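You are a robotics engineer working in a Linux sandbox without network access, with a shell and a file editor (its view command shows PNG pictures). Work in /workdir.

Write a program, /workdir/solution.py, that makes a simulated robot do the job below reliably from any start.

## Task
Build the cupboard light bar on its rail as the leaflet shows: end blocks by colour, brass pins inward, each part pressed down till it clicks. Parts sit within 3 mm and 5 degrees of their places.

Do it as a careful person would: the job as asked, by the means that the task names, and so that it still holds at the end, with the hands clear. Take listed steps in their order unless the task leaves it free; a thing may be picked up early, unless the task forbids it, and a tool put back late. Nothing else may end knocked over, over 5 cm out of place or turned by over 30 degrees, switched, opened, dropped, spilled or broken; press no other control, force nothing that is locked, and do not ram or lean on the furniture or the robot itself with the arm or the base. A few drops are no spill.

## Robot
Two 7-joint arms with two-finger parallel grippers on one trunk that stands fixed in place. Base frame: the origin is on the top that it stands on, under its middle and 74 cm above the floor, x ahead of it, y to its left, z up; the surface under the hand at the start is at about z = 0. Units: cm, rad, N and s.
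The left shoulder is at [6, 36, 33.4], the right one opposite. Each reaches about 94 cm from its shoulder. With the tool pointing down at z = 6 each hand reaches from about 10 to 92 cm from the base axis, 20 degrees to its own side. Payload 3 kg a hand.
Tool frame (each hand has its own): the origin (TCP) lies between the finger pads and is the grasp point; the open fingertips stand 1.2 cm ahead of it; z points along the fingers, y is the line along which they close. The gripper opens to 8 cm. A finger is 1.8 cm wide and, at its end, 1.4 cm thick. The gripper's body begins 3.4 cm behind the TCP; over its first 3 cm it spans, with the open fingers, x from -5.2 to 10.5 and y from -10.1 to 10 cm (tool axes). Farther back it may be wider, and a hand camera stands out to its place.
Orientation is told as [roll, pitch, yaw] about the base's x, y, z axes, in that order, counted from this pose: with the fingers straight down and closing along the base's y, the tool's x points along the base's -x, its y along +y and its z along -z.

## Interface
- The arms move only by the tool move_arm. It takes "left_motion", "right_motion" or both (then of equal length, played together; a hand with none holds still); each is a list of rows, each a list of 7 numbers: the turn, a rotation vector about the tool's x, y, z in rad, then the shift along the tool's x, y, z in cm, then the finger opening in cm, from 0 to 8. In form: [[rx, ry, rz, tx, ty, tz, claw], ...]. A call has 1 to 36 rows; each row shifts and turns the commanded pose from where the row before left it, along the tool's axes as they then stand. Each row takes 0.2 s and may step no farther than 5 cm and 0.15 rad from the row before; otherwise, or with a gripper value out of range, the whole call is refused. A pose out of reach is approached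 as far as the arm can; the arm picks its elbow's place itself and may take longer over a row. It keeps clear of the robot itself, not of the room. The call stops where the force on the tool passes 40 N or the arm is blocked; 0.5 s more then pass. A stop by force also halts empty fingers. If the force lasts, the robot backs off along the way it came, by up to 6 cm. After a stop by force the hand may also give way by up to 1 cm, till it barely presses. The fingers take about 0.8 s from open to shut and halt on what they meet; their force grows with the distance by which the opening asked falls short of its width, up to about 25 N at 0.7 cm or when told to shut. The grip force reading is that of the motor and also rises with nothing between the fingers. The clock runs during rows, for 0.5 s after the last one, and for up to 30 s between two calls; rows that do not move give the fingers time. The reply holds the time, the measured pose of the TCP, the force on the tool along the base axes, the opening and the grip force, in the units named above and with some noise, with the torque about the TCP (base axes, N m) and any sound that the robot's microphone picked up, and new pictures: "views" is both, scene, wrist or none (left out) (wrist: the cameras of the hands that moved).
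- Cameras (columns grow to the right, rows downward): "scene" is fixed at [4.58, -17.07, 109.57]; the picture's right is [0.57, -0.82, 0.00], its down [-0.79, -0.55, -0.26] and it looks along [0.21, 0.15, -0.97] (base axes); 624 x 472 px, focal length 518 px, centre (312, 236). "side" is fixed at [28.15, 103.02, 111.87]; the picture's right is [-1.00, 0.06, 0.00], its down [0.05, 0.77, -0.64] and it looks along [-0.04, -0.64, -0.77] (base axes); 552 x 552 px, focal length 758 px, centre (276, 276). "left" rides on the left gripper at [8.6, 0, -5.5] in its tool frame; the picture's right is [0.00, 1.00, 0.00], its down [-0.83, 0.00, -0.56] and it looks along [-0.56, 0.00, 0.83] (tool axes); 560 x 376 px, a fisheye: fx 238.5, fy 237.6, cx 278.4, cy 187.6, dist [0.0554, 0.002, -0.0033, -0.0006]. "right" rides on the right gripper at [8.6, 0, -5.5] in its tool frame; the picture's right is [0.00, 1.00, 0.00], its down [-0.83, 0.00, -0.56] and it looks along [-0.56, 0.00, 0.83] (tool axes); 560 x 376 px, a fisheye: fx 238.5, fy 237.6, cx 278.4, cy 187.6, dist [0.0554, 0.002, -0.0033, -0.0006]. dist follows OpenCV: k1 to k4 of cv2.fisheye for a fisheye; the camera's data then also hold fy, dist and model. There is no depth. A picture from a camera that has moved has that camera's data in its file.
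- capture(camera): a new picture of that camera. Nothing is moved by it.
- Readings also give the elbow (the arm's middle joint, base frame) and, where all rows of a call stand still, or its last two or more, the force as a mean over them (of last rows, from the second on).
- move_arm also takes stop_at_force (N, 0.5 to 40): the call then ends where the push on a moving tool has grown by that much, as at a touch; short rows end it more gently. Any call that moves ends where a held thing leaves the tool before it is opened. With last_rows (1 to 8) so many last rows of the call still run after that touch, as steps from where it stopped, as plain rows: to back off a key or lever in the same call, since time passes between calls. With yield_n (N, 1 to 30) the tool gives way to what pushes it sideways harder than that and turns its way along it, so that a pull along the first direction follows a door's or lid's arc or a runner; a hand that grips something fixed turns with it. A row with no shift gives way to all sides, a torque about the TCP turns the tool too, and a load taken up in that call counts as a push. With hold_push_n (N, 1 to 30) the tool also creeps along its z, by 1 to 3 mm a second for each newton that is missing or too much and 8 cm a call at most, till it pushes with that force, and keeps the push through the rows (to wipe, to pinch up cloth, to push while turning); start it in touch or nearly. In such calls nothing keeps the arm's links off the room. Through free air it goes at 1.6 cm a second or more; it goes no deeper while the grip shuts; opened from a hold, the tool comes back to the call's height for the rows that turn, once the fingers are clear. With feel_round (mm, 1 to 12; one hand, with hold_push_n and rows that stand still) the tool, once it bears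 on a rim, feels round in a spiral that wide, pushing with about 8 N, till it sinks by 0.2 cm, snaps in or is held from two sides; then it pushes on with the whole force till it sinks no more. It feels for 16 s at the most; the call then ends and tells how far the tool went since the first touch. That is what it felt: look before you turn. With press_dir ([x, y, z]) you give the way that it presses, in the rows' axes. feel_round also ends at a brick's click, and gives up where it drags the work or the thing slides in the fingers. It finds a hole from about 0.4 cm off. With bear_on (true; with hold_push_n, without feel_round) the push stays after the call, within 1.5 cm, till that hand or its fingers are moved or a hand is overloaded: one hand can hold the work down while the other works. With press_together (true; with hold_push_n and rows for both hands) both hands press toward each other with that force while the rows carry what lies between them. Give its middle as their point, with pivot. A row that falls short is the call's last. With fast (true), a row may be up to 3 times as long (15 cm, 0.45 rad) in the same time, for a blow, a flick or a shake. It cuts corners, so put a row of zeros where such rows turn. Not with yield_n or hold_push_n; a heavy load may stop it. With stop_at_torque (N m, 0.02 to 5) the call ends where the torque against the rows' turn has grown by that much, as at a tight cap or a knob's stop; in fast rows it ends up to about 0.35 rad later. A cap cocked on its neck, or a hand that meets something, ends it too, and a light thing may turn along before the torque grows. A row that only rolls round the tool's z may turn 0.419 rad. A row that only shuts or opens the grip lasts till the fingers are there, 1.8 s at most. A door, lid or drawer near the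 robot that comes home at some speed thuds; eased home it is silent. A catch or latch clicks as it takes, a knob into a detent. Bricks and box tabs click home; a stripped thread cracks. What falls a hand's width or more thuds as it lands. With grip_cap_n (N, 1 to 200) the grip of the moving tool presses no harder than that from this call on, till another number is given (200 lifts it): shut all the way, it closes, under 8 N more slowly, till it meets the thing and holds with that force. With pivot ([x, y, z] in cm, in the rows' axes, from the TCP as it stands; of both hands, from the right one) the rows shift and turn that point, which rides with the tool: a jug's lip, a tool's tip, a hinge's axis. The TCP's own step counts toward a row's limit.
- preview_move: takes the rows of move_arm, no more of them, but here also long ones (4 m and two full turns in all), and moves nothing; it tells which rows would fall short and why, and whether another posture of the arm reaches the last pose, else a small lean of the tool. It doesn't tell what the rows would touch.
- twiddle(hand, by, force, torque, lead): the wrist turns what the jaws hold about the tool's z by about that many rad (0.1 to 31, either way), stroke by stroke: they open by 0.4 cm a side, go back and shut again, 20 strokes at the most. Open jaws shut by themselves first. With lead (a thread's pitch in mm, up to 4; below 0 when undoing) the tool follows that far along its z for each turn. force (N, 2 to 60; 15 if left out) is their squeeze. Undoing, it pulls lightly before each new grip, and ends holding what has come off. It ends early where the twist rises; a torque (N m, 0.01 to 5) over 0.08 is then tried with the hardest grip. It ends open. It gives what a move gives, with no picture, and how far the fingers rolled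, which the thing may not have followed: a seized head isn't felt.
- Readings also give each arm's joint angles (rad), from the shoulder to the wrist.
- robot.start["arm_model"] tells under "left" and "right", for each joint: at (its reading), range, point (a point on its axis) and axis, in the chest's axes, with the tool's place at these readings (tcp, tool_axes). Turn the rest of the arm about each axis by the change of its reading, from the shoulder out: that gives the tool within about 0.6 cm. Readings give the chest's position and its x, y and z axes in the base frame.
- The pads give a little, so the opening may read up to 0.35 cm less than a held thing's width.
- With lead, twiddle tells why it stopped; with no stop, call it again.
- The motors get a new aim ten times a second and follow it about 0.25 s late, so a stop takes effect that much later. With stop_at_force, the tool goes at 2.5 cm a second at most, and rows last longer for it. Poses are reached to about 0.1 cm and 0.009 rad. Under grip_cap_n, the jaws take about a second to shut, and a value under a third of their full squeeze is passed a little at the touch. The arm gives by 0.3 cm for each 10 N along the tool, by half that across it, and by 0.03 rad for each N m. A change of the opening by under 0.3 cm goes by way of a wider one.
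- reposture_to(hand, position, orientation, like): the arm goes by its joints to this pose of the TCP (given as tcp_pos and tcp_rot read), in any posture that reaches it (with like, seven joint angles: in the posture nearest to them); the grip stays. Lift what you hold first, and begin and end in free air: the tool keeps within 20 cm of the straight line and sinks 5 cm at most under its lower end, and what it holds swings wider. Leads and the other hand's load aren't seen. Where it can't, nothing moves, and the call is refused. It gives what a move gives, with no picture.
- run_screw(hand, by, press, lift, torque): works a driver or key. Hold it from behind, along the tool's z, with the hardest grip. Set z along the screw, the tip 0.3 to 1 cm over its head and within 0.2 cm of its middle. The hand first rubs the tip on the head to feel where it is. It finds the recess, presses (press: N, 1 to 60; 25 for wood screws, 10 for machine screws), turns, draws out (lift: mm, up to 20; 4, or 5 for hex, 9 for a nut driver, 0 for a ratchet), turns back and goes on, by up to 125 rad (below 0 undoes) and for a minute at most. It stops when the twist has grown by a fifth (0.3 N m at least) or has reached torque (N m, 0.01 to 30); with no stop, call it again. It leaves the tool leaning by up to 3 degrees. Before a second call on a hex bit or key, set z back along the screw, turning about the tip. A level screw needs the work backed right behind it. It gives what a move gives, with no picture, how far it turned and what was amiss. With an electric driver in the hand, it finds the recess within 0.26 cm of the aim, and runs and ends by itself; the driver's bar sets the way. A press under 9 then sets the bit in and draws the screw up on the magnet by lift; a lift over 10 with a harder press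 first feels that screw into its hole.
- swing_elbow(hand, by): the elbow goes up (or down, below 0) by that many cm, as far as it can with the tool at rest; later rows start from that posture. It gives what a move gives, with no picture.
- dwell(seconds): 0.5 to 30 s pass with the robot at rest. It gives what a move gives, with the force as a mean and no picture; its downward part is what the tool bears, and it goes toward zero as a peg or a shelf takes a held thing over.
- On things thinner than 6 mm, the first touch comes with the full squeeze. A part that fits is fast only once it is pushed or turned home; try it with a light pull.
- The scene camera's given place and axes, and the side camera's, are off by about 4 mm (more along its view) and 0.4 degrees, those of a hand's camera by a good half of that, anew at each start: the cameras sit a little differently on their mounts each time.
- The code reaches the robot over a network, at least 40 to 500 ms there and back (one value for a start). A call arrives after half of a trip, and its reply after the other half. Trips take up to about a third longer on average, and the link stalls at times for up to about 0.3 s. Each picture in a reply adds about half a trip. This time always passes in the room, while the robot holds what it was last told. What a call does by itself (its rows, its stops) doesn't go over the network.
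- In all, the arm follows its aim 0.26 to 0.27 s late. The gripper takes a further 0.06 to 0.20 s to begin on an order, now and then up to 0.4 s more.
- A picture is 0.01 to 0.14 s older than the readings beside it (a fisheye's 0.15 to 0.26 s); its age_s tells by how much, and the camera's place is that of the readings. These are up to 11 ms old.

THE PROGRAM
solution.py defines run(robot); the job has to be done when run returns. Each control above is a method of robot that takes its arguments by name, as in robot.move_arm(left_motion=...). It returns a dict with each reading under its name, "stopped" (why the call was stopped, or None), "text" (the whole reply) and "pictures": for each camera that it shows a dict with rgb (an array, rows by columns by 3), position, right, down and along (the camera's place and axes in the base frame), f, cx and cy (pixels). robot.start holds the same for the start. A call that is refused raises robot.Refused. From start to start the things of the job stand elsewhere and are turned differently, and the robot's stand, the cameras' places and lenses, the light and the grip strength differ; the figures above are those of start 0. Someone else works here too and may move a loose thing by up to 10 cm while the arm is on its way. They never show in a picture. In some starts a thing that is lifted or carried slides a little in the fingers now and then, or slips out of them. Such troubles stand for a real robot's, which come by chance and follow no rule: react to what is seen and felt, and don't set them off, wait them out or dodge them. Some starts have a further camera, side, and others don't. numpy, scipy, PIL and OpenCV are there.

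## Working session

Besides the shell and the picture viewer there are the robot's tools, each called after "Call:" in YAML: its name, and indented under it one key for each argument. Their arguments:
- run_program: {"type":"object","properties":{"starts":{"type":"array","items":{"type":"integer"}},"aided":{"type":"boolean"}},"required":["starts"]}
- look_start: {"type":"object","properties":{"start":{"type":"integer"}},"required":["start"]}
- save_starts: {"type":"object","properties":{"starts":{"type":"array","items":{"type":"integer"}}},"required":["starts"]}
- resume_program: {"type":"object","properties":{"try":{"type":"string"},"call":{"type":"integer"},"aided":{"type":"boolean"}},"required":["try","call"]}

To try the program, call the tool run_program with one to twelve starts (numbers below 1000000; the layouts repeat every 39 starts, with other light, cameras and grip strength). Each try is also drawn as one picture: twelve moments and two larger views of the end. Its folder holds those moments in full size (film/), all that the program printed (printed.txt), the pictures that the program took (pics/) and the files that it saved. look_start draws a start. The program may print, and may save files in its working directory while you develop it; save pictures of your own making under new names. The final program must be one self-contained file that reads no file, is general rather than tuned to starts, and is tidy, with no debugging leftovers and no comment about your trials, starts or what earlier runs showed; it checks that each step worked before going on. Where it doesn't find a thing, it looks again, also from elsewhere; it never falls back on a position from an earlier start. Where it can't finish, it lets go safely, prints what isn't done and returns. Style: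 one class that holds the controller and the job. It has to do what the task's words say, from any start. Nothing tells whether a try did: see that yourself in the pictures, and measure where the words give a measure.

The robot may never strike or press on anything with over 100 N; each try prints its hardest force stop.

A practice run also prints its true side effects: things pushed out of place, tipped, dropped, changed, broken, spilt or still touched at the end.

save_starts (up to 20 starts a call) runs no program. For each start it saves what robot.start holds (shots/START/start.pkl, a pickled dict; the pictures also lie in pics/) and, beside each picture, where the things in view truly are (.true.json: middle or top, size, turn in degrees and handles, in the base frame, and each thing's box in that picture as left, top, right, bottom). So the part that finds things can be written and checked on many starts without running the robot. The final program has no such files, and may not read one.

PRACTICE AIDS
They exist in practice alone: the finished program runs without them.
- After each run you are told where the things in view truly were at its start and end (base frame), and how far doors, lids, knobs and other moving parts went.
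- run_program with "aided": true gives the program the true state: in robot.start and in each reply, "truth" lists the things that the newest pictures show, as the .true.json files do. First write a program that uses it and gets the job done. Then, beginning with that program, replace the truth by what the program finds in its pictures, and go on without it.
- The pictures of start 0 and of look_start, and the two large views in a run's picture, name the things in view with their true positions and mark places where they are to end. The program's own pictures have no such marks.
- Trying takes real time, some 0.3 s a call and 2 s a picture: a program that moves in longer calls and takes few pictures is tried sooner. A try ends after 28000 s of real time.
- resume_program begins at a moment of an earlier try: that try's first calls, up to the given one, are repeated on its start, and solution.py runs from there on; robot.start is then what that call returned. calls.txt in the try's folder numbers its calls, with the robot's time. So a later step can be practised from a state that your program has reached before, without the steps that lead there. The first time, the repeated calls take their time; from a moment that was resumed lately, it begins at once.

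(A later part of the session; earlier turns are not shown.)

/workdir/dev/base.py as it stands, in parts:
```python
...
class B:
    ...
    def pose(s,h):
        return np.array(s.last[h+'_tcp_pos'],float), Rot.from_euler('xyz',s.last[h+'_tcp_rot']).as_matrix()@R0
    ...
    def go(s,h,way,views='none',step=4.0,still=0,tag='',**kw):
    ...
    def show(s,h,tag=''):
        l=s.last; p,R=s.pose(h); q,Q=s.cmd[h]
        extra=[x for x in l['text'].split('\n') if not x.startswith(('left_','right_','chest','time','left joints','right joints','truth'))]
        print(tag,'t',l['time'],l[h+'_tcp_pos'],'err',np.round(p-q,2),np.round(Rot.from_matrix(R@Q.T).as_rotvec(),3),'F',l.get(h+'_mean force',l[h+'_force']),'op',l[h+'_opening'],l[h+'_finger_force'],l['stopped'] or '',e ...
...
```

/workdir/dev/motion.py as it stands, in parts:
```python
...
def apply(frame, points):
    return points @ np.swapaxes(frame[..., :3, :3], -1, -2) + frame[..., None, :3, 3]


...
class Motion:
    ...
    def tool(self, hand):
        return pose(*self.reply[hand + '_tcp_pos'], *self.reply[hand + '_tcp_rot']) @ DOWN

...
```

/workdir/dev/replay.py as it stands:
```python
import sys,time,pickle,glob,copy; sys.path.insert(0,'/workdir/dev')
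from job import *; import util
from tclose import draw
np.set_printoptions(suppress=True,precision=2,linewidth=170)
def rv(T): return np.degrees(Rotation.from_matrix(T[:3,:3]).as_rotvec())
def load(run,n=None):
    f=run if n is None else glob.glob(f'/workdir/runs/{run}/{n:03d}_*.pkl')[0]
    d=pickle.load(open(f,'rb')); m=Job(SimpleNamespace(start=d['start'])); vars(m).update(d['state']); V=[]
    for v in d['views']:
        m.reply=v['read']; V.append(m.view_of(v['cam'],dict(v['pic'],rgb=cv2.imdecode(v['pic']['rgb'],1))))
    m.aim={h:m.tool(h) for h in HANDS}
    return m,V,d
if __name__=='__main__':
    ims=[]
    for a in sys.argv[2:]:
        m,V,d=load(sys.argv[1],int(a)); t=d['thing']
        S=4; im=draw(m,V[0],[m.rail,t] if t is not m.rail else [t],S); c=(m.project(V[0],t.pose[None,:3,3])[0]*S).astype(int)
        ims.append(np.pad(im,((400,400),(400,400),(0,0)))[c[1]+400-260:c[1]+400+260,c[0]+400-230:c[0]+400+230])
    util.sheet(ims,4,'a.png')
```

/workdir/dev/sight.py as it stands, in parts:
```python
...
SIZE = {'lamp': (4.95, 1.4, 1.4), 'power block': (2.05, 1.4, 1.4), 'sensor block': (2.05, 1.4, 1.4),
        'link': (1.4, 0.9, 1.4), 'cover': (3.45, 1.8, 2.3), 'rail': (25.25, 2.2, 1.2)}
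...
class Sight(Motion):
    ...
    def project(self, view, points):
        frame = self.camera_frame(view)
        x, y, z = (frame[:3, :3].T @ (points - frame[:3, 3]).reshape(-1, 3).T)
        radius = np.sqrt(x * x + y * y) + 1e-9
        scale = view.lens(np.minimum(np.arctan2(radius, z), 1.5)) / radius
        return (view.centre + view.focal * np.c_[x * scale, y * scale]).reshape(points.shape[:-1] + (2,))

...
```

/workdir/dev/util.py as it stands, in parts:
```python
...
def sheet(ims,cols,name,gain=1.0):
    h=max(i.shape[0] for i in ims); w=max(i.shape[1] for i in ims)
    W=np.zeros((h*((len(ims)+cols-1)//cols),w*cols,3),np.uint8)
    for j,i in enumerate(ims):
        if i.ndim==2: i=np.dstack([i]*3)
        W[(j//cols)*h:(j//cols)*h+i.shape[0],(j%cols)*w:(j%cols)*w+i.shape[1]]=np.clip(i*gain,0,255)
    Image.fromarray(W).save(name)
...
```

```bash
cd /workdir/runs; ls; ls 011_start21 | head -150 | tr '\n' ' '; cut -c1-210 011_start21/printed.txt | head -130
```

```text
003_start0
004_start0
005_start4
006_start0
006_start23
007_start0
008_start0
008_start6
009_start16
009_start21
009_start22
009_start23
009_start26
009_start35
010_start4
011_start21
011_start4
001_survey.pkl 002_pre.pkl 003_meas.pkl 004_meas.pkl 005_pre.pkl 006_meas.pkl 007_meas.pkl 008_pre.pkl 009_meas.pkl 010_meas.pkl 011_pre.pkl 012_meas.pkl 013_meas.pkl 014_pre.pkl 015_meas.pkl 016_meas.pkl 017_meas.pkl 018_meas.pkl 019_survey.pkl 020_pre.pkl 021_meas.pkl 022_meas.pkl 023_pre.pkl 024_meas.pkl 025_meas.pkl 026_meas.pkl 027_pre.pkl 028_meas.pkl 029_meas.pkl 030_pre.pkl 031_survey.pkl 032_pre.pkl 033_meas.pkl 034_meas.pkl 035_meas.pkl 036_meas.pkl 037_meas.pkl 038_meas.pkl 039_meas.pkl 040_meas.pkl 041_survey.pkl 042_pre.pkl 043_meas.pkl 044_meas.pkl 045_meas.pkl 046_meas.pkl 047_meas.pkl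 048_meas.pkl 049_meas.pkl 050_meas.pkl 051_survey.pkl 052_pre.pkl 053_meas.pkl 054_meas.pkl 055_pre.pkl 056_meas.pkl 057_meas.pkl 058_pre.pkl 059_meas.pkl 060_survey.pkl 061_pre.pkl 062_pre.pkl 063_meas.pkl 064_meas.pkl 065_pre.pkl 066_pre.pkl 067_meas.pkl 068_meas.pkl 069_meas.pkl 070_survey.pkl 071_pre.pkl 072_meas.pkl 073_meas.pkl 074_pre.pkl 075_meas.pkl 076_meas.pkl 077_pre.pkl 078_meas.pkl 079_meas.pkl 080_pre.pkl 081_pre.pkl 082_meas.pkl 083_meas.pkl 084_meas.pkl 085_meas.pkl 086_survey.pkl 087_pre.pkl 088_meas.pkl 089_meas.pkl calls.txt film film.png pics printed.txt solution.py 69 survey #1 views 14 found 16 kept 15 seated 0 wall 75.0 rail [28.58  5.52] -90.0 sup 0.75 goal False cpu 30
69 plan lamp [ 34.9 -16.7] -> [28.6 -9.5  0.5] right cost 0.9 grip [0.  0.  1.8] [-0.  0. -0.] q [ 0.6  0.1 -0.   2.9  0.   0.2 -1. ]
  pre #2 sup 1.00 [0.01 0.06] -0.1
  meas #3 rail 0.94 [ 0.02 -0.06] -0.06 su 0.08 | part 0.95 [0.02 0.03 0.05] [-0.2  0.1] loose [0.02 0.08] -0.3 | mount [-0.01  0.03 -0.08] [0.07 0.01 0.02]
  meas #4 rail 0.98 [-0.02 -0.  ] 0.02 su 0.08 | part 0.94 [0.03 0.01 0.04] [-0.1  0. ] loose [0.03 0.05] -0.2 | mount [-0.    0.01 -0.03] [0.09 0.01 0.01]
  before None [-0.01 -0.01  0.86]  [0.4, 0.5, -0.9]
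  press 12 [-0.01 -0.02  0.05] CLICK [0.0, 0.3, 0.0]
  125 SEATED lamp 1
125 plan lamp [14.3  7.7] -> [28.5  0.5  0.5] right cost 2.1 grip [0.  0.  1.8] [0.   0.   3.14] q [ 1.4  0.3  0.   2.6 -0.   0.3 -2.8]
  pre #5 sup 1.00 [-0.07  0.07] -0.0
  meas #6 rail 1.00 [ 0.01 -0.01] -0.07 su 0.08 | part 0.97 [-0.02 -0.01  0.02] [-0.2  0. ] loose [-0.01  0.03] -0.3 | mount [-0.    0.01 -0.03] [0.03 0.02 0.02]
  meas #7 rail 0.83 [ 0.03 -0.03] 0.09 su 0.08 | part 0.97 [-0.01 -0.02  0.03] [-0.2 -0. ] loose [-0.01  0.05] -0.3 | mount [-0.01  0.01 -0.04] [0.06 0.01 0.01]
  before None [0.01 0.05 0.82]  [-0.4, -0.1, 0.3]
  press 12 [-0.01 -0.07  0.06] CLICK [-0.2, -1.4, 0.2]
  160 SEATED lamp 2
160 plan lamp [36.5 22.4] -> [28.5 10.5  0.5] right cost 2.6 grip [0.  0.  1.8] [ 0.  0. -0.] q [ 1.1  0.7  0.   1.8 -0.   0.7 -0.5]
  pre #8 sup 0.99 [0.03 0.1 ] -0.0
  meas #9 rail 0.91 [ 0.02 -0.06] -0.05 su 0.08 | part 0.99 [-0.    0.01 -0.01] [-0.  -0.1] loose [ 0.   -0.01] -0.0 | mount [-0.    0.01 -0.02] [0.03 0.05 0.03]
  meas #10 rail 0.91 [ 0.01 -0.01] -0.02 su 0.08 | part 0.98 [ 0.02 -0.   -0.01] [-0.  -0.1] loose [ 0.02 -0.01] -0.0 | mount [-0.    0.01 -0.02] [0.06 0.06 0.03]
  before None [0.04 0.04 0.84]  [0.1, 0.3, -0.3]
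  press 12 [ 0.03 -0.04 -0.  ] CLICK [-0.7, -1.0, -0.6]
  195 SEATED lamp 3
195 plan lamp [35.1  1.4] -> [28.4 20.4  0.5] right cost 3.5 grip [-0.   0.   1.8] [ 0.  0. -0.] q [ 0.9  0.3 -0.   2.5  0.   0.4 -0.5]
  pre #11 sup 1.00 [-0.01  0.08] -0.1
  meas #12 rail 0.97 [ 0.03 -0.05] 0.03 su 0.08 | part 0.95 [ 0.06 -0.02 -0.03] [-0.   0.1] loose [ 0.06 -0.04] 0.0 | mount [ 0.    0.   -0.01] [0.01 0.03 0.03]
  meas #13 rail 0.81 [ 0.09 -0.01] 0.00 su 0.08 | part 0.97 [ 0.04  0.02 -0.02] [0.  0.1] loose [ 0.05 -0.03] 0.0 | mount [-0.01  0.01 -0.01] [0.08 0.03 0.04]
  before None [-0.02 -0.04  0.77]  [0.3, 0.4, -0.7]
  press 12 [-0.01  0.09  0.01] CLICK [0.9, 0.1, 1.3]
  227 SEATED lamp 4
227 plan power block [35.  32.8] -> [28.4 27.4  0.5] left cost 7.9 grip [-0.   0.   2.1] [-0.   0.5  0. ] q [-0.   0.1  0.1  2.7  0.2  0.8  0.2]
  pre #14 sup 0.99 [0.01 0.05] -0.6
  meas #15 rail 0.79 [0.11 0.1 ] -0.13 su 0.08 | part 0.60 [-0.1   0.06  0.  ] [-0. -0.] loose [-0.09 -0.01] -1.3 | mount [-0.02  0.    0.04] [0. 0. 0.]
  lower False [0.02 0.11 1.28]  [-0.3, -0.1, -0.4]
  meas #16 rail 0.52 [ 0.09 -0.03] -0.08 su 0.09 | part 0.53 [-0.27  0.03  0.34] [-9.3  0. ] loose [-0.27  0.34] -9.3 | mount [-0.02 -0.    0.03] [-0.01 -0.    0.  ]
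  lower False [-0.03 -0.03  2.03]  [-1.4, 0.4, 0.0]
  meas #17 rail 0.77 [-0.08  0.06] 0.13 su 0.09 | part 0.53 [-0.23  0.04  0.24] [-8.9  0. ] loose [-0.23  0.24] -8.9 | mount [-0.04  0.02  0.15] [ 0.02 -0.01  0.01]
  lower False [-0.07 -0.05  1.78]  [-0.4, -0.3, 1.5]
  meas #18 rail 0.84 [0.05 0.01] 0.05 su 0.09 | part 0.49 [-0.24  0.06  0.31] [-8.9 -0. ] loose [-0.24  0.31] -8.9 | mount [-0.05  0.    0.08] [-0.   -0.01  0.  ]
Setback: the power block has slid in the fingers.
  263 at left (array([28.44, 26.78,  4.4 ]), 2.7)
340 survey #19 views 14 found 12 kept 11 seated 4 wall 75.0 rail [28.54  5.23] -90.1 sup 0.85 goal False cpu 71
340 plan power block [34.9 32.6] -> [28.6 27.3  0.5] right cost 9.2 grip [0.6 0.  2. ] [ 0.   -0.2   3.14] q [ 0.9  1.1  0.4  1.  -0.3  1.2 -2.2]
  pre #20 sup 1.00 [-0.01  0.03] -0.3
  meas #21 rail 0.92 [ 0.01 -0.11] -0.04 su 0.10 | part 0.78 [-0.04 -0.   -0.08] [-2.9  0. ] loose [-0.04 -0.08] -2.9 | mount [-0.01  0.01 -0.02] [0.04 0.03 0.03]
  meas #22 rail 0.93 [-0.03 -0.  ] -0.02 su 0.09 | part 0.85 [-0.08 -0.01  0.01] [0.1 0. ] loose [-0.08  0.  ] 0.7 | mount [-0.    0.03 -0.05] [0.12 0.03 0.03]
  before None [-0.05  0.02  0.87]  [-0.8, 0.3, 0.5]
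  press 12 [-0.06  0.05  0.  ] CLICK [-0.7, -1.5, 1.1]
  394 SEATED power block 5
394 plan sensor block [ 37.8 -25.6] -> [ 28.4 -16.8   0.5] right cost 11.6 grip [0.6 0.  2. ] [ 0.   -0.2   3.14] q [ 1.9  0.5 -1.2  2.8  1.5  0.3 -0.3]
  pre #23 sup 0.92 [ 0.11 -0.  ] 0.3
  meas #24 rail 0.93 [-0.02  0.09] -0.03 su 0.08 | part 0.95 [-0.07  0.01  0.02] [-0.  0.] loose [-0.03  0.05] -0.2 | mount [-0.    0.02 -0.08] [ 0.02 -0.06 -0.06]
  lower False [-0.03  0.07  1.29]  [0.3, -0.5, 0.8]
  meas #25 rail 0.87 [0.02 0.03] -0.08 su 0.10 | part 0.65 [-0.02  0.01 -0.08] [ 3.7 -0. ] loose [-0.02 -0.08] 3.7 | mount [ 0.    0.03 -0.06] [ 0.07 -0.09 -0.09]
  meas #26 rail 0.85 [-0.01 -0.01] -0.05 su 0.08 | part 0.53 [-0.02  0.02  0.01] [ 0.1 -0. ] loose [-0.01  0.02] 1.0 | mount [ 0.    0.03 -0.07] [ 0.07 -0.09 -0.09]
  before None [-0.03 -0.02  0.87]  [0.3, -0.3, -0.5]
  press 12 [-0.03  0.01 -0.  ] CLICK [-0.1, -0.1, 1.1]
  438 SEATED sensor block 6
438 plan link [42.8 32.9] -> [28.5  5.3  1.9] left cost 3.1 grip [ 0.  -0.   1.8] [0.   0.   3.14] q [ 0.1  0.1  0.   2.8  0.   0.2 -0.2]
  pre #27 sup 1.00 [ 0.04 -0.05] 1.0
  meas #28 rail 0.93 [-0.06  0.02] 0.13 su 0.08 | part 0.95 [ 0.13 -0.05  0.01] [-0.2  0. ] loose [0.16 0.05] -0.6 | mount [-0.01 -0.01  0.  ] [ 0.12 -0.08 -0.05]
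  meas #29 rail 0.90 [0.02 0.01] -0.01 su 0.08 | part 0.97 [ 0.1  -0.06  0.02] [-0.1  0. ] loose [0.16 0.07] -0.9 | mount [-0.01 -0.02 -0.01] [ 0.16 -0.09 -0.06]
  before None [-0.05  0.09  0.96]  [0.3, -0.5, -0.2]
  press 12 [-0.05  0.04  0.56]  [-1.0, -0.1, -0.6]
  press 25 [-0.02  0.03  0.04] CLICK [-1.1, 1.7, 2.0]
  481 SEATED link 7
481 plan link [ 44.8 -20.9] -> [28.5 -4.7  1.9] right cost 4.4 grip [-0.   0.   1.8] [-0.  0. -0.] q [ 0.4  0.2 -0.   2.7  0.   0.3 -2.2]
  pre #30 sup 1.00 [-0.01  0.03] -0.2
Setback: the link is not in the hand.
  499 at right (array([ 44.83, -20.95,   1.77]), 0.01)
564 survey #31 views 14 found 9 kept 8 seated 7 wall 75.0 rail [28.7   5.29] -90.0 sup 0.83 goal False cpu 111
564 plan link [ 39.8 -19.5] -> [28.7 -4.7  1.9] right cost 4.3 grip [-0.  -0.   1.8] [-0.  0. -0.] q [ 0.5  0.1 -0.   2.8  0.   0.2 -2.3]
  pre #32 sup 1.00 [ 0.04 -0.02] 0.9
  meas #33 rail 0.93 [-0.03 -0.04] -0.07 su 0.09 | part 0.94 [-0.14 -0.02  0.15] [ 2.  -0.1] loose [-0.14  0.15] 2.0 | mount [ 0.01  0.02 -0.05] [0.11 0.05 0.03]
  meas #34 rail 0.97 [-0.01 -0.01] -0.02 su 0.09 | part 1.00 [-0.17  0.01  0.19] [ 2.4 -0. ] loose [-0.17  0.19] 2.4 | mount [-0.01  0.02 -0.05] [0.13 0.05 0.03]
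  before None [0.05 0.03 1.1 ]  [-0.4, 0.6, -0.1]
  press 12 [-0.07  0.01  0.94]  [0.0, -0.5, 0.8]
  meas #35 rail 0.94 [ 0.01 -0.02] 0.04 su 0.09 | part 1.00 [-0.19 -0.    0.22] [ 2.3 -0. ] loose [-0.19  0.22] 2.3 | mount [ 0.    0.03 -0.05] [0.16 0.04 0.02]
  before None [-0.05  0.02  0.97]  [0.0, -0.5, 0.2]
  press 12 [-0.   -0.08  0.97]  [0.2, 0.0, 0.4]
  meas #36 rail 0.97 [-0.    0.02] 0.01 su 0.09 | part 1.00 [-0.18 -0.01  0.23] [ 2.2 -0.1] loose [-0.18  0.23] 2.2 | mount [ 0.01  0.02 -0.05] [0.12 0.06 0.04]
  before None [0.07 0.03 0.96]  [0.0, 0.1, -0.7]
  press 12 [-0.08 -0.01  0.98]  [0.7, 0.5, 0.4]
  meas #37 rail 0.98 [ 0.   -0.03] -0.00 su 0.09 | part 1.00 [-0.18 -0.    0.19] [ 2.6 -0. ] loose [-0.18  0.19] 2.6 | mount [-0.    0.03 -0.06] [0.14 0.06 0.05]
  before None [0.02 0.04 1.03]  [-0.5, 0.5, 0.7]
  press 12 [-0.04  0.02  0.94]  [0.4, 0.4, -0.2]
  meas #38 rail 0.97 [0.   0.01] -0.02 su 0.09 | part 1.00 [-0.16  0.    0.19] [ 2.5 -0. ] loose [-0.16  0.19] 2.5 | mount [-0.    0.03 -0.06] [0.14 0.06 0.05]
  before None [ 0.02 -0.02  1.01]  [0.5, -0.3, -0.2]
  press 12 [-0.01 -0.01  0.9 ]  [-0.2, -0.1, -0.3]
  meas #39 rail 0.96 [-0.02 -0.  ] 0.00 su 0.09 | part 1.00 [-0.16 -0.01  0.16] [ 2.5 -0. ] loose [-0.16  0.16] 2.5 | mount [ 0.01  0.02 -0.05] [0.16 0.06 0.04]
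  before None [-0.04 -0.02  1.02]  [-0.8, -0.9, -1.0]
  press 12 [-0.04 -0.01  0.9 ]  [-0.5, 0.5, 0.8]
  meas #40 rail 0.96 [0.02 0.02] 0.01 su 0.09 | part 1.00 [-0.17 -0.    0.17] [ 2.5 -0. ] loose [-0.17  0.17] 2.5 | mount [ 0.    0.03 -0.05] [0.17 0.05 0.04]
  before None [0.06 0.   1.  ]  [0.3, 0.7, 0.0]
  press 12 [-0.1  -0.01  0.92]  [0.1, -0.6, 0.2]
Setback: the link does not click in.
  642 at right (array([28.65, -4.64,  4.55]), 1.71)
721 survey #41 views 14 found 9 kept 8 seated 7 wall 75.0 rail [28.71  5.31] -90.0 sup 0.82 goal False cpu 145
721 plan link [ 39.9 -19.5] -> [28.7 -4.7  1.9] right cost 4.6 grip [0.  0.  1.8] [0.   0.   3.14] q [ 0.5  0.1 -0.   2.8  0.   0.2  0.8]
  pre #42 sup 0.88 [0.03 0.  ] 0.8
  meas #43 rail 0.90 [-0.01 -0.03] -0.31 su 0.09 | part 1.00 [ 0.22 -0.01  0.16] [-2.1 -0. ] loose [0.22 0.16] -2.1 | mount [-0.01  0.02 -0.03] [0.22 0.05 0.03]
  meas #44 rail 0.93 [-0.04 -0.06] 0.27 su 0.09 | part 1.00 [ 0.23 -0.02  0.17] [-2.4 -0. ] loose [0.23 0.17] -2.4 | mount [-0.02  0.02 -0.03] [0.09 0.06 0.05]
  before None [-0.02 -0.01  1.04]  [0.0, 0.5, -0.3]
  press 12 [-0.02  0.06  0.88]  [0.2, 0.1, 0.6]
  meas #45 rail 0.93 [-0.01 -0.01] -0.02 su 0.09 | part 1.00 [ 0.21 -0.02  0.16] [-2.6 -0. ] loose [0.21 0.16] -2.6 | mount [-0.02  0.02 -0.03] [0.15 0.08 0.07]
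  before None [-0.   -0.04  1.02]  [0.0, -0.3, -0.5]
  press 12 [-0.02 -0.04  0.9 ]  [-0.3, 0.9, 1.1]
  meas #46 rail 0.95 [ 0.01 -0.  ] 0.02 su 0.09 | part 1.00 [ 0.22 -0.01  0.18] [-2.5  0. ] loose [0.22 0.18] -2.5 | mount [-0.01  0.02 -0.04] [0.15 0.1  0.08]
  before None [ 0.03 -0.    1.  ]  [0.6, -0.5, -0.7]
  press 12 [0.03 0.06 0.9 ]  [0.1, 0.0, 1.3]
  meas #47 rail 0.95 [0. 0.] -0.02 su 0.09 | part 1.00 [ 0.22 -0.02  0.19] [-2.5 -0. ] loose [0.22 0.19] -2.5 | mount [-0.01  0.02 -0.03] [0.11 0.08 0.07]
  before None [0.02 0.01 1.  ]  [-0.1, -0.1, 0.3]
  press 12 [0.01 0.01 0.92]  [-0.2, 0.6, 0.8]
  meas #48 rail 0.95 [-0. -0.] 0.03 su 0.09 | part 1.00 [0.26 0.   0.19] [-2.7  0. ] loose [0.26 0.19] -2.7 | mount [ 0.    0.02 -0.03] [0.14 0.09 0.07]
  before None [-0.04 -0.01  0.94]  [0.1, 0.4, 0.5]
  press 12 [-0.05  0.    0.93]  [0.6, 0.8, 0.5]
  meas #49 rail 0.97 [-0.01  0.01] -0.01 su 0.09 | part 1.00 [ 0.23 -0.01  0.19] [-2.6 -0. ] loose [0.23 0.19] -2.6 | mount [-0.01  0.02 -0.04] [0.11 0.09 0.07]
  before None [0.03 0.   1.04]  [0.4, 0.5, 0.1]
  press 12 [0.03 0.04 0.93]  [-0.6, 0.7, 1.5]
  meas #50 rail 0.94 [-0.    0.02] -0.02 su 0.09 | part 1.00 [ 0.22 -0.02  0.18] [-2.6 -0. ] loose [0.22 0.18] -2.6 | mount [-0.01  0.02 -0.04] [0.12 0.07 0.05]
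  before None [0.01 0.02 1.02]  [-0.4, -0.5, -1.0]
  press 12 [ 0.   -0.06  0.91]  [0.5, -0.2, 0.8]
Setback: the link does not click in.
  801 at right (array([28.57, -4.49,  4.45]), 1.72)
878 survey #51 views 14 found 9 kept 8 seated 7 wall 75.0 rail [28.71  5.31] -90.0 sup 0.82 goal False cpu 180
878 plan link [ 40.  -19.6] -> [ 28.7 -14.7   1.9] left cost 6.4 grip [ 0. -0.  2.] [ 0.   -0.2   3.14] q [ 1.5  0.7 -0.4  1.9  0.3  0.4  0.5]
  pre #52 sup 0.92 [-0.06 -0.02] 0.9
  meas #53 rail 0.82 [0.09 0.01] -0.19 su 0.08 | part 0.97 [ 0.23 -0.07  0.06] [-0.1  0. ] loose [0.27 0.09] -0.4 | mount [-0.02 -0.03  0.01] [ 0.01 -0.1  -0.1 ]
  meas #54 rail 0.81 [-0.04 -0.01] 0.06 su 0.08 | part 0.97 [ 0.24 -0.05  0.07] [-0.1  0. ] loose [0.31 0.13] -0.8 | mount [-0.01 -0.03 -0.01] [ 0.06 -0.09 -0.08]
  before None [0.03 0.01 1.01]  [1.0, -0.4, 0.2]
  press 12 [0.01 0.05 0.69]  [-0.6, -0.2, 0.3]
```

```bash
cd /workdir/dev; cat tclose.py tsight.py; cat /workdir/runs/011_start4/printed.txt | cut -c1-200 | head -20
```

```text
import sys,time,pickle; sys.path.insert(0,'/workdir/dev')
from sight import *; import util
np.set_printoptions(suppress=True,precision=3,linewidth=150)
KIND={'light rail':'rail','lamp module':'lamp','power block':'power block','sensor block':'sensor block','link piece':'link','opal cover':'cover'}
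def draw(m,v,things,S=2):
    im=cv2.resize(np.clip(v.rgb*1.4,0,255).astype(np.uint8),None,fx=S,fy=S,interpolation=cv2.INTER_CUBIC)
    models=[m.model(t) for t in things]; solids=[(t.pose,b) for t,(_,b) in zip(things,models)]
    for t,(e,b) in zip(things,models):
        f=m.edges(v,t.pose,e,solids,0.1)
        if f:
            for p,ms,w in zip(m.project(v,f[0]),f[1],f[3]):
                c=(0,255,0) if abs(ms)<.8 and w>.15 else (255,255,0) if w>.15 else (255,0,255)
                cv2.circle(im,tuple(np.rint((p+.5)*S-.5).astype(int)),1,c,-1)
    return im
if __name__=='__main__':
    st=util.start(4); m=Sight(SimpleNamespace(start=st)); m.view_of('right',st['pictures']['right'])
    ims=[]
    for n in sys.argv[1:]:
        d=pickle.load(open(f'/workdir/runs/005_start4/{n}.pkl','rb')); m.reply=d['read']; v=m.view_of('right',d['pic'])
        T=d['read']['truth']; tcp=m.tool('right')
        things=[]; m.seated=[]
        r=[t for t in T if t['name']=='light rail']
        rail=SimpleNamespace(kind='rail',pose=pose(*r[0]['centre'][:2],yaw=np.radians(r[0]['yaw'])))
        held=None
        for t in T:
            k=KIND[t['name']]
            if k=='rail': continue
            P=pose(*t['centre'][:2],t['foot_top_z'][0],yaw=np.radians(t['yaw']+180*(k=='sensor block')))
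            loc=np.linalg.inv(rail.pose)@P
            if np.hypot(*(P[:2,3]-tcp[:2,3]))<1.5 and 'after' not in n and (tcp[2,3]-P[2,3]<3 or 'pre' in n): held=SimpleNamespace(kind=k,pose=P)
            elif abs(loc[1,3])<.5:
                u,z,yaw=min(PLACES[k],key=lambda p:abs(p[0]-loc[0,3]))
                if abs(loc[2,3]-z)<.15: m.seated.append(SimpleNamespace(kind=k,place=pose(u,0,z,yaw=yaw)))
        things=[rail]+([held] if held else []); P0=[t.pose for t in things]
        m.fit(things,[v],(0.5,.3,.15,.1),freedom=[FLAT,(.5,.5,.3,.03,.05,.1) if 'hover' in n else FLAT][:len(things)])
        for t,p in zip(things,P0):
            D=np.linalg.inv(p)@t.pose
            print(n,t.kind,'sup %.2f'%t.support,D[:3,3],np.degrees(Rotation.from_matrix(D[:3,:3]).as_rotvec()).round(1),'spread',t.spread[[0,1,2,5]], 'inhand',(np.linalg.inv(tcp@DOWN)@t.pose)[:3,3] if t is held else '')
        ims.append(draw(m,v,things)[:,240:-240])
    util.sheet(ims,3,'a.png')
import sys,time; sys.path.insert(0,'/workdir/dev')
from sight import *; import util
np.set_printoptions(suppress=True,precision=3,linewidth=150)
KIND={'light rail':'rail','lamp module':'lamp','power block':'power block','sensor block':'sensor block','link piece':'link','opal cover':'cover'}
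def setup(n,cls):
    d=util.survey(n); m=cls(SimpleNamespace(start=d['start'])); V=[]
    for v in d['views']: m.reply=v['read']; V.append(m.view_of(v['cam'],v['pic']))
    return m,V
def cmp(n,t):
    T=[x for x in util.truth(n) if KIND[x['name']]==t.kind]; x=min(T,key=lambda x:np.hypot(*(t.pose[:2,3]-x['centre'][:2])))
    a=np.degrees(heading(t.pose))-x['yaw']+180*(t.kind=='sensor block'); P=360 if 'block' in t.kind or t.kind=='rail' else 180
    return np.r_[t.pose[:2,3]-x['centre'][:2],(a+P/2)%P-P/2].round(2)
if __name__=='__main__':
  ims=[]
  for n in map(int,sys.argv[1:]):
    t0=time.time(); m,V=setup(n,Sight); t1=time.time()
    r=m.find_rail(V[:3]); print(n,'rail',r and (cmp(n,r),r.support)); t2=time.time()
    m.rail=r; m.find_wall(V[:3]); w0=m.wall
    m.fit([r],V,(1,.6,.3),calibrate=('scene',))
    c=r.pose[:2,3]; C=m.find_parts(V,(0,c[1]-50),(m.wall,c[1]+50),('scene',)+HANDS); t3=time.time()
    t4=time.time()
    E=np.array([cmp(n,t) for t in C]); bad=(np.hypot(E[:,0],E[:,1])>.25)|(abs(E[:,2])>5)
    for t,e,b in zip(C,E,bad):
        if b: print('  BAD %12s %.2f sup %.2f'%(t.kind,t.score,t.support),e,t.pose[:2,3])
    G=[t for t,b in zip(C,bad) if not b]; print('  good',len(G),'min score %.2f sup %.2f'%(min(t.score for t in G),min(t.support for t in G)),'err',E[~bad].mean(0),E[~bad].std(0))
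    m.loose=G; m.find_wall(V); m.map_room(V); t5=time.time()
    print('  wall',w0,m.wall,np.diff([t0,t1,t2,t3,t4,t5]).round(1))
    H=(m.solid*np.arange(1,m.solid.shape[2]+1)).max(2)*CELL
    im=cv2.applyColorMap(np.uint8(H/30*255),cv2.COLORMAP_TURBO)[...,::-1].copy(); im[H==0]=60
    for t in G+[r]: im[m.box_gap(t,m.cells[:,:,0])<0]=255
    ims.append(cv2.resize(im[::-1,::-1],None,fx=3,fy=3,interpolation=0))
  util.sheet(ims,2,'a.png')
85 survey #1 views 18 found 14 kept 14 seated 0 wall 78.5 rail [28.41  8.47] -90.6 sup 0.75 goal False cpu 35
85 plan lamp [19.7 -4.8] -> [28.2 -6.5  0.5] left cost 1.2 grip [ 0.  -0.   1.8] [0. 0. 0.] q [ 0.6  0.3  0.5  2.6 -0.4  0.3 -2.7]
  pre #2 sup 1.00 [0.08 0.13] -0.1
  meas #3 rail 0.97 [-0.04 -0.05] -0.05 su 0.08 | part 0.96 [-0.04  0.05  0.  ] [-0.  -0.2] loose [-0.04  0.  ] -0.1 | mount [-0.01  0.   -0.01] [ 0.01  0.01 -0.01]
  meas #4 rail 0.87 [-0. -0.] -0.01 su 0.08 | part 0.92 [-0.03  0.05 -0.  ] [-0.1 -0.2] loose [-0.02 -0.01] -0.1 | mount [-0.01  0.    0.  ] [-0.03  0.01 -0.01]
  before None [ 0.03 -0.03  0.86]  [-0.5, 0.1, 0.2]
  press 12 [-0.01 -0.04  0.01] CLICK [-0.2, 1.0, 1.1]
  142 SEATED lamp 1
142 plan lamp [38.5  1.2] -> [28.3  3.5  0.5] right cost 1.9 grip [0.  0.  1.8] [0. 0. 0.] q [ 1.1  0.4 -0.3  2.4  0.2  0.4  0.2]
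  pre #5 sup 1.00 [0.06 0.04] -0.0
  meas #6 rail 0.93 [0.01 0.03] 0.08 su 0.08 | part 0.97 [-0.08  0.01  0.02] [ 0.1 -0. ] loose [-0.08  0.03] 0.1 | mount [-0.    0.01 -0.03] [0.03 0.03 0.02]
  meas #7 rail 0.74 [0.01 0.01] 0.02 su 0.08 | part 0.94 [-0.04 -0.01  0.01] [ 0.1 -0. ] loose [-0.04  0.01] 0.1 | mount [ 0.    0.01 -0.04] [0.04 0.02 0.02]
  before None [ 0.02 -0.02  0.78]  [-1.0, -0.1, -0.9]
  press 12 [ 0.   -0.01  0.05] CLICK [0.0, -0.4, 0.3]
  181 SEATED lamp 2
181 plan lamp [19.  18.5] -> [28.4 13.5  0.5] right cost 2.4 grip [-0.   0.   1.8] [0. 0. 0.] q [ 1.2  0.5  0.1  2.2 -0.1  0.5 -0.7]
  pre #8 sup 1.00 [0.05 0.01] 0.0
  meas #9 rail 0.93 [ 0.05 -0.02] -0.07 su 0.08 | part 0.97 [0.02 0.01 0.02] [0.2 0. ] loose [0.02 0.02] 0.3 | mount [-0.    0.01 -0.02] [ 0.05 -0.    0.  ]
  meas #10 rail 0.84 [ 0.01 -0.  ] 0.09 su 0.08 | part 0.93 [0.03 0.   0.01] [0.2 0. ] loose [0.02 0.03] 0.3 | mount [-0.    0.   -0.03] [ 0.07 -0.02 -0.01]
  before None [0.02 0.04 0.75]  [0.5, 0.4, -0.5]
```

```bash
cd /workdir/dev; cat > z1.py <<'E'
from replay import *
def wire(m,v,frame,half,im,S,o,col):
    a,b,h=half
    C=np.array([(x,y,z) for x in(-a,a) for y in(-b,b) for z in(0,h)])
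    for i in range(8):
        for j in range(i):
            if (C[i]!=C[j]).sum()==1:
                P=m.project(v,apply(frame,np.linspace(C[i],C[j],12)))
                for p in P: cv2.circle(im,tuple(np.rint((p+.5-o)*S-.5).astype(int)),1,col,-1)
ims=[]
for a in sys.argv[2:]:
    m,V,d=load(sys.argv[1],int(a)); v=V[0]; t=d['thing']; m.mounts[v.camera]=d['mount']
    P=m.tool(v.camera)@d['held']; S=7
    c=m.project(v,apply(P,np.array([[0,0,.7]])))[0].astype(int); o=c-(45,45)
    im=cv2.resize(np.clip(v.rgb[o[1]:o[1]+90,o[0]:o[0]+90]*1.5,0,255).astype(np.uint8),None,fx=S,fy=S,interpolation=cv2.INTER_CUBIC)
    im2=im.copy(); wire(m,v,P,SIZE[t.kind],im2,S,o,(0,255,0)); ims+=[im,im2]
util.sheet(ims[::2]+ims[1::2],len(ims)//2,'a.png')
E
OMP_NUM_THREADS=1 python z1.py 011_start21 29 34 44
```

```text
(no output)
```

View /workdir/dev/a.png

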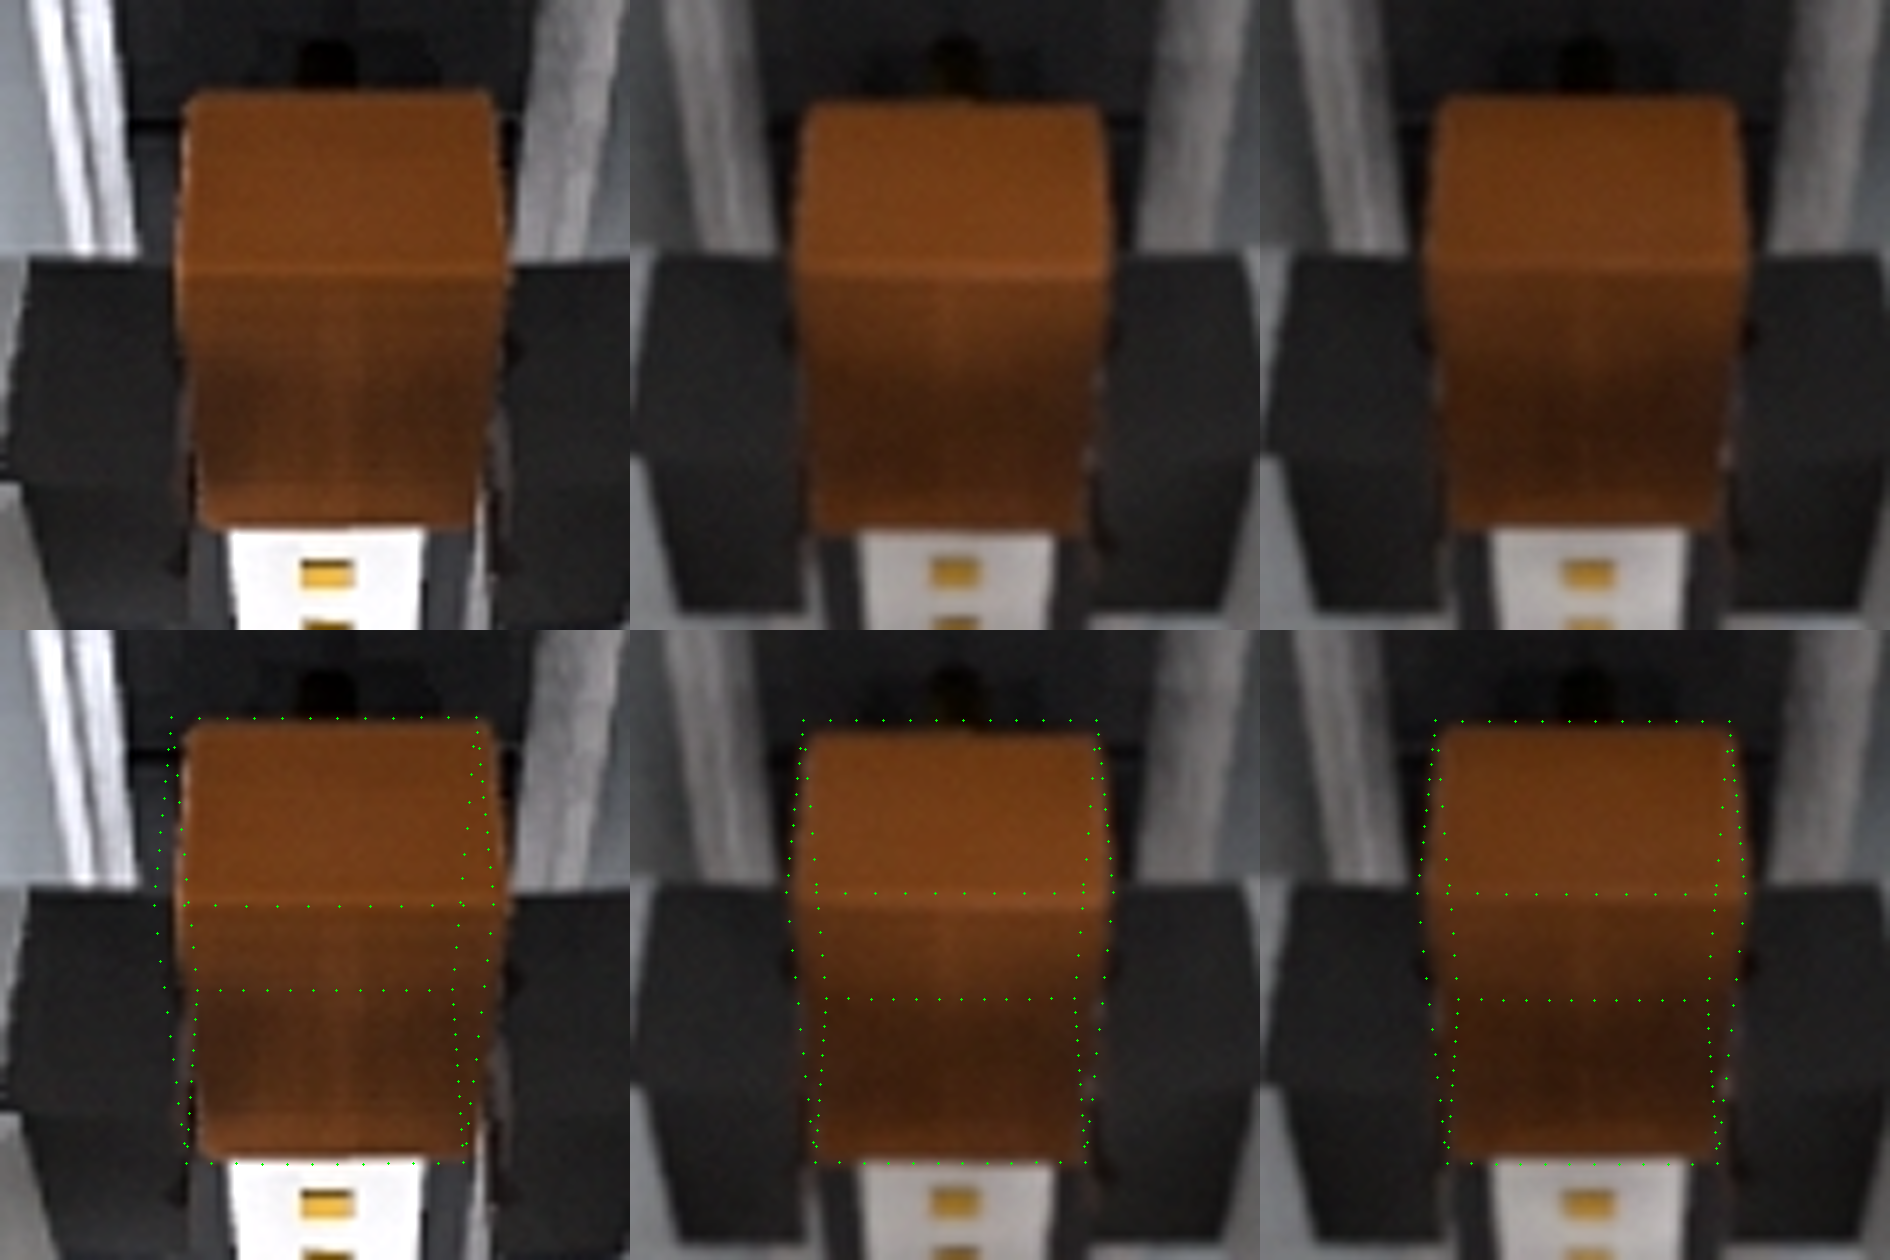

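```bash
cd /workdir/runs/011_start21; wc -l calls.txt; head -3 calls.txt | cut -c1-250; awk '{print}' calls.txt | grep -n -E " (58[0-9]|59[0-9]|60[0-2])\.[0-9]" | cut -c1-200 | head -40; cat /workdir/dev/base.py | head -45
```

```text
934 calls.txt
1 1.6 s move_arm
2 3.7 s reposture_to
3 4.7 s move_arm
334:334 591.2 s reposture_to
335:335 592.2 s move_arm
336:336 592.3 s preview_move
337:337 594.0 s move_arm
338:338 594.1 s capture
339:339 595.6 s move_arm
340:340 596.5 s reposture_to
341:341 598.4 s move_arm
342:342 599.2 s reposture_to
343:343 600.5 s move_arm
344:344 601.7 s move_arm
import numpy as np, cv2, pickle, math, time
from scipy.spatial.transform import Rotation as Rot
R0=np.diag([-1.,1.,-1.])
def ori(yaw,pitch=0,roll=0):
    return Rot.from_euler('xyz',[roll,pitch,yaw]).as_matrix()@R0
class B:
    def __init__(s,robot):
        s.r=robot; s.last=robot.start; s.n=0
        s.cmd={h:s.pose(h) for h in('left','right')}
    def pose(s,h):
        return np.array(s.last[h+'_tcp_pos'],float), Rot.from_euler('xyz',s.last[h+'_tcp_rot']).as_matrix()@R0
    def rows(s,h,way,step=4.0,turn=0.14):
        p,R=s.cmd[h]; rows=[]
        for q,Q,c in way:
            q=np.array(q,float)
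            rv=Rot.from_matrix(R.T@Q).as_rotvec()
            n=max(1,int(np.ceil(max(np.linalg.norm(q-p)/step,np.linalg.norm(rv)/turn))))
            d=(q-p)/n
            for i in range(n):
                rows.append([*(rv/n),*(R.T@d),min(8,max(0,c))])
                R=R@Rot.from_rotvec(rv/n).as_matrix()
            p=q
        s.cmd[h]=(p,R)
        return [[float(x) for x in r] for r in rows]
    def go(s,h,way,views='none',step=4.0,still=0,tag='',**kw):
        rows=s.rows(h,way,step)
        rows+= [[0,0,0,0,0,0,rows[-1][6]]]*still
        while rows:
            s.last=s.r.move_arm(**{h+'_motion':rows[:36]},views=views if len(rows)<=36 else 'none',**kw); rows=rows[36:]
            if s.last['stopped'] or 'out of reach' in s.last['text']: 
                s.show(h,tag); s.cmd[h]=s.pose(h); return s.last
        s.show(h,tag)
        return s.last
    def show(s,h,tag=''):
        l=s.last; p,R=s.pose(h); q,Q=s.cmd[h]
        extra=[x for x in l['text'].split('\n') if not x.startswith(('left_','right_','chest','time','left joints','right joints','truth'))]
        print(tag,'t',l['time'],l[h+'_tcp_pos'],'err',np.round(p-q,2),np.round(Rot.from_matrix(R@Q.T).as_rotvec(),3),'F',l.get(h+'_mean force',l[h+'_force']),'op',l[h+'_opening'],l[h+'_finger_force'],l['stopped'] or '',extra or '')
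    def keep(s,name,cam):
        pickle.dump({'pic':s.last['pictures'][cam],'read':{k:v for k,v in s.last.items() if k!='pictures'}},open(name+'.pkl','wb'))
    def truth(s,name,near):
        c=[t for t in s.last['truth'] if t['name']==name]
        return min(c,key=lambda t:np.hypot(t['centre'][0]-near[0],t['centre'][1]-near[1])) if c else None
```

```bash
cd /workdir/runs/011_start21; sed -n 345,362p calls.txt; cd /workdir/dev; cp ../solution.py sol_v1_debug.py; cat base.py > ../solution.py; cat >> ../solution.py <<'E'

def run(robot):
    b=B(robot); h='right'; b.show(h,'start')
    op=0
    p,R=b.pose(h)
    r=robot.capture(camera=h); print([ (t['name'],t['centre'],t['foot_top_z'],t['yaw']) for t in r.get('truth',[]) if t['name'] in('link piece','light rail')])
    b.go(h,[(p-[0,0,1.0],R,0)],step=0.1,stop_at_force=4,tag='touch')
    b.last=robot.move_arm(right_motion=[[0,0,0,0,0,0,0]]*3,hold_push_n=15,feel_round=4,views='none'); b.show(h,'feel')
    r=robot.capture(camera=h); print([ (t['name'],t['centre'],t['foot_top_z'],t['yaw']) for t in r.get('truth',[]) if t['name'] in('link piece','light rail')])
    b.cmd[h]=b.pose(h); p,R=b.pose(h)
    b.go(h,[(p-[0,0,1.0],R,0)],step=0.1,stop_at_force=20,tag='press')
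    r=robot.capture(camera=h); print([ (t['name'],t['centre'],t['foot_top_z'],t['yaw']) for t in r.get('truth',[]) if t['name'] in('link piece','light rail')])
E
```

```text
345 608.1 s move_arm
346 608.2 s capture
347 609.4 s reposture_to
348 611.0 s move_arm
349 611.8 s move_arm
350 612.0 s capture
351 613.1 s reposture_to
352 615.2 s move_arm
353 616.4 s move_arm
354 616.5 s capture
355 617.6 s reposture_to
356 619.5 s move_arm
357 620.8 s move_arm
358 620.9 s capture
359 622.0 s reposture_to
360 623.7 s move_arm
361 624.9 s move_arm
362 625.0 s capture
```

Call:
resume_program:
  try: "011_start21"
  call: 351
  aided: true

```text
start 21: the program ran to its end; ended at 616 s after 6 calls; force stops 0; side effects: lb link3 is still touched; picture: runs/012_start21/film.png
truly, at the start (base frame, cm): light rail middle [28.5, 5.5, 0.6], turned -90.0 degrees; lamp module middle [14.2, 7.7, 1.1], turned 59.0 degrees; lamp module middle [36.4, 22.4, 1.1], turned -87.0 degrees; lamp module middle [35.1, 1.4, 1.1], turned -98.0 degrees; lamp module middle [34.8, -16.7, 1.1], turned -87.0 degrees; power block middle [34.9, 32.8, 1.1], turned 18.0 degrees; sensor block middle [37.7, -25.6, 1.1], turned -18.0 degrees; link piece middle [52.2, 36.0, 0.7], turned -155.0 degrees; link piece middle [42.7, 32.9, 0.7], turned 167.0 degrees; link piece middle [44.8, -21.0, 0.7], turned -34.0 degrees; link piece middle [39.8, -19.5, 0.7], turned -19.0 degrees; link piece middle [40.6, 39.9, 0.7], turned 132.0 degrees; opal cover middle [46.6, 23.1, 1.2], turned -107.0 degrees; opal cover middle [44.8, 13.8, 1.2], turned -124.0 degrees; opal cover middle [42.4, 1.1, 1.2], turned -115.0 degrees; opal cover middle [42.8, -8.8, 1.2], turned 48.0 degrees
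truly, at the end (base frame, cm): light rail middle [28.5, 5.3, 0.6], turned -90.0 degrees; lamp module middle [28.5, 0.3, 1.6], turned -90.0 degrees; lamp module middle [28.6, 10.3, 1.6], turned -90.0 degrees; lamp module middle [28.6, 20.3, 1.6], turned -90.0 degrees; lamp module middle [28.5, -9.7, 1.6], turned -91.0 degrees; power block middle [28.6, 27.4, 1.6], turned -90.0 degrees; sensor block middle [28.4, -16.8, 1.7], turned -90.0 degrees; link piece middle [52.2, 36.0, 0.7], turned -155.0 degrees; link piece middle [28.5, 5.3, 2.6], turned 90.0 degrees; link piece middle [48.7, -12.3, 0.7], turned -26.0 degrees; link piece middle [28.5, -4.7, 2.6], turned -90.0 degrees; link piece middle [40.6, 39.9, 0.7], turned 132.0 degrees; opal cover middle [46.6, 23.1, 1.2], turned -107.0 degrees; opal cover middle [44.8, 13.8, 1.2], turned -124.0 degrees; opal cover middle [42.4, 1.1, 1.2], turned -115.0 degrees; opal cover middle [42.8, -8.8, 1.2], turned 48.0 degrees
start t 608.1 [28.62, -4.58, 4.61] err [0. 0. 0.] [0. 0. 0.] F [-0.6, -0.2, 0.1] op 1.72 35.2  
[('light rail', [28.6, 5.3, 0.6], [0.0, 1.2], -90.0), ('link piece', [52.2, 36.0, 0.7], [0.0, 1.4], -155.0), ('link piece', [28.6, 5.3, 2.6], [1.9, 3.3], 90.0), ('link piece', [48.7, -12.3, 0.7], [0.0, 1.4], -26.0), ('link piece', [28.6, -4.5, 3.5], [2.8, 4.3], -90.0), ('link piece', [40.6, 39.9, 0.7], [0.0, 1.4], 132.0)]
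touch t 609.6 [28.62, -4.55, 4.44] err [0.   0.03 0.83] [0. 0. 0.] F [-0.6, 0.2, 0.3] op 1.72 35.3 stopped in row 4 (right hand): the force on the tool changed by as much as was asked; the commanded pose now lies on the row's line, as far along as the tool got ["stopped in row 4 (right hand): the force on the tool changed by as much as was asked; the commanded pose now lies on the row's line, as far along as the tool got"]
feel t 613.9 [28.5, -4.75, 3.7] err [-0.12 -0.2  -0.74] [-0.019  0.003 -0.002] F [-0.97, -1.3, 7.7] op 1.72 34.9 stopped in row 3 (right hand): it sank and bears again, or is held from two sides; the commanded pose is now the measured one ['the right tool went since the first touch: [-0.14, -0.22, -0.72]', 'heard: snap', 'stopped in row 3 (right hand): it sank and bears again, or is held from two sides; the commanded pose is now the measured one']
[('light rail', [28.5, 5.3, 0.6], [0.0, 1.2], -90.0), ('link piece', [52.2, 36.0, 0.7], [0.0, 1.4], -155.0), ('link piece', [28.5, 5.3, 2.6], [1.9, 3.3], 90.0), ('link piece', [48.7, -12.3, 0.7], [0.0, 1.4], -26.0), ('link piece', [28.5, -4.7, 2.6], [1.9, 3.3], -90.0), ('link piece', [40.6, 39.9, 0.7], [0.0, 1.4], 132.0)]
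press t 616.1 [28.49, -4.76, 3.7] err [-0.01 -0.01  1.  ] [0. 0. 0.] F [-0.3, -0.1, 1.3] op 1.72 35.0 stopped in row 7 (right hand): the force on the tool changed by as much as was asked; the commanded pose now lies on the row's line, as far along as the tool got ["stopped in row 7 (right hand): the force on the tool changed by as much as was asked; the commanded pose now lies on the row's line, as far along as the tool got"]
[('light rail', [28.5, 5.3, 0.6], [0.0, 1.2], -90.0), ('link piece', [52.2, 36.0, 0.7], [0.0, 1.4], -155.0), ('link piece', [28.5, 5.3, 2.6], [1.9, 3.3], 90.0), ('link piece', [48.7, -12.3, 0.7], [0.0, 1.4], -26.0), ('link piece', [28.5, -4.7, 2.6], [1.9, 3.3], -90.0), ('link piece', [40.6, 39.9, 0.7], [0.0, 1.4], 132.0)]
```

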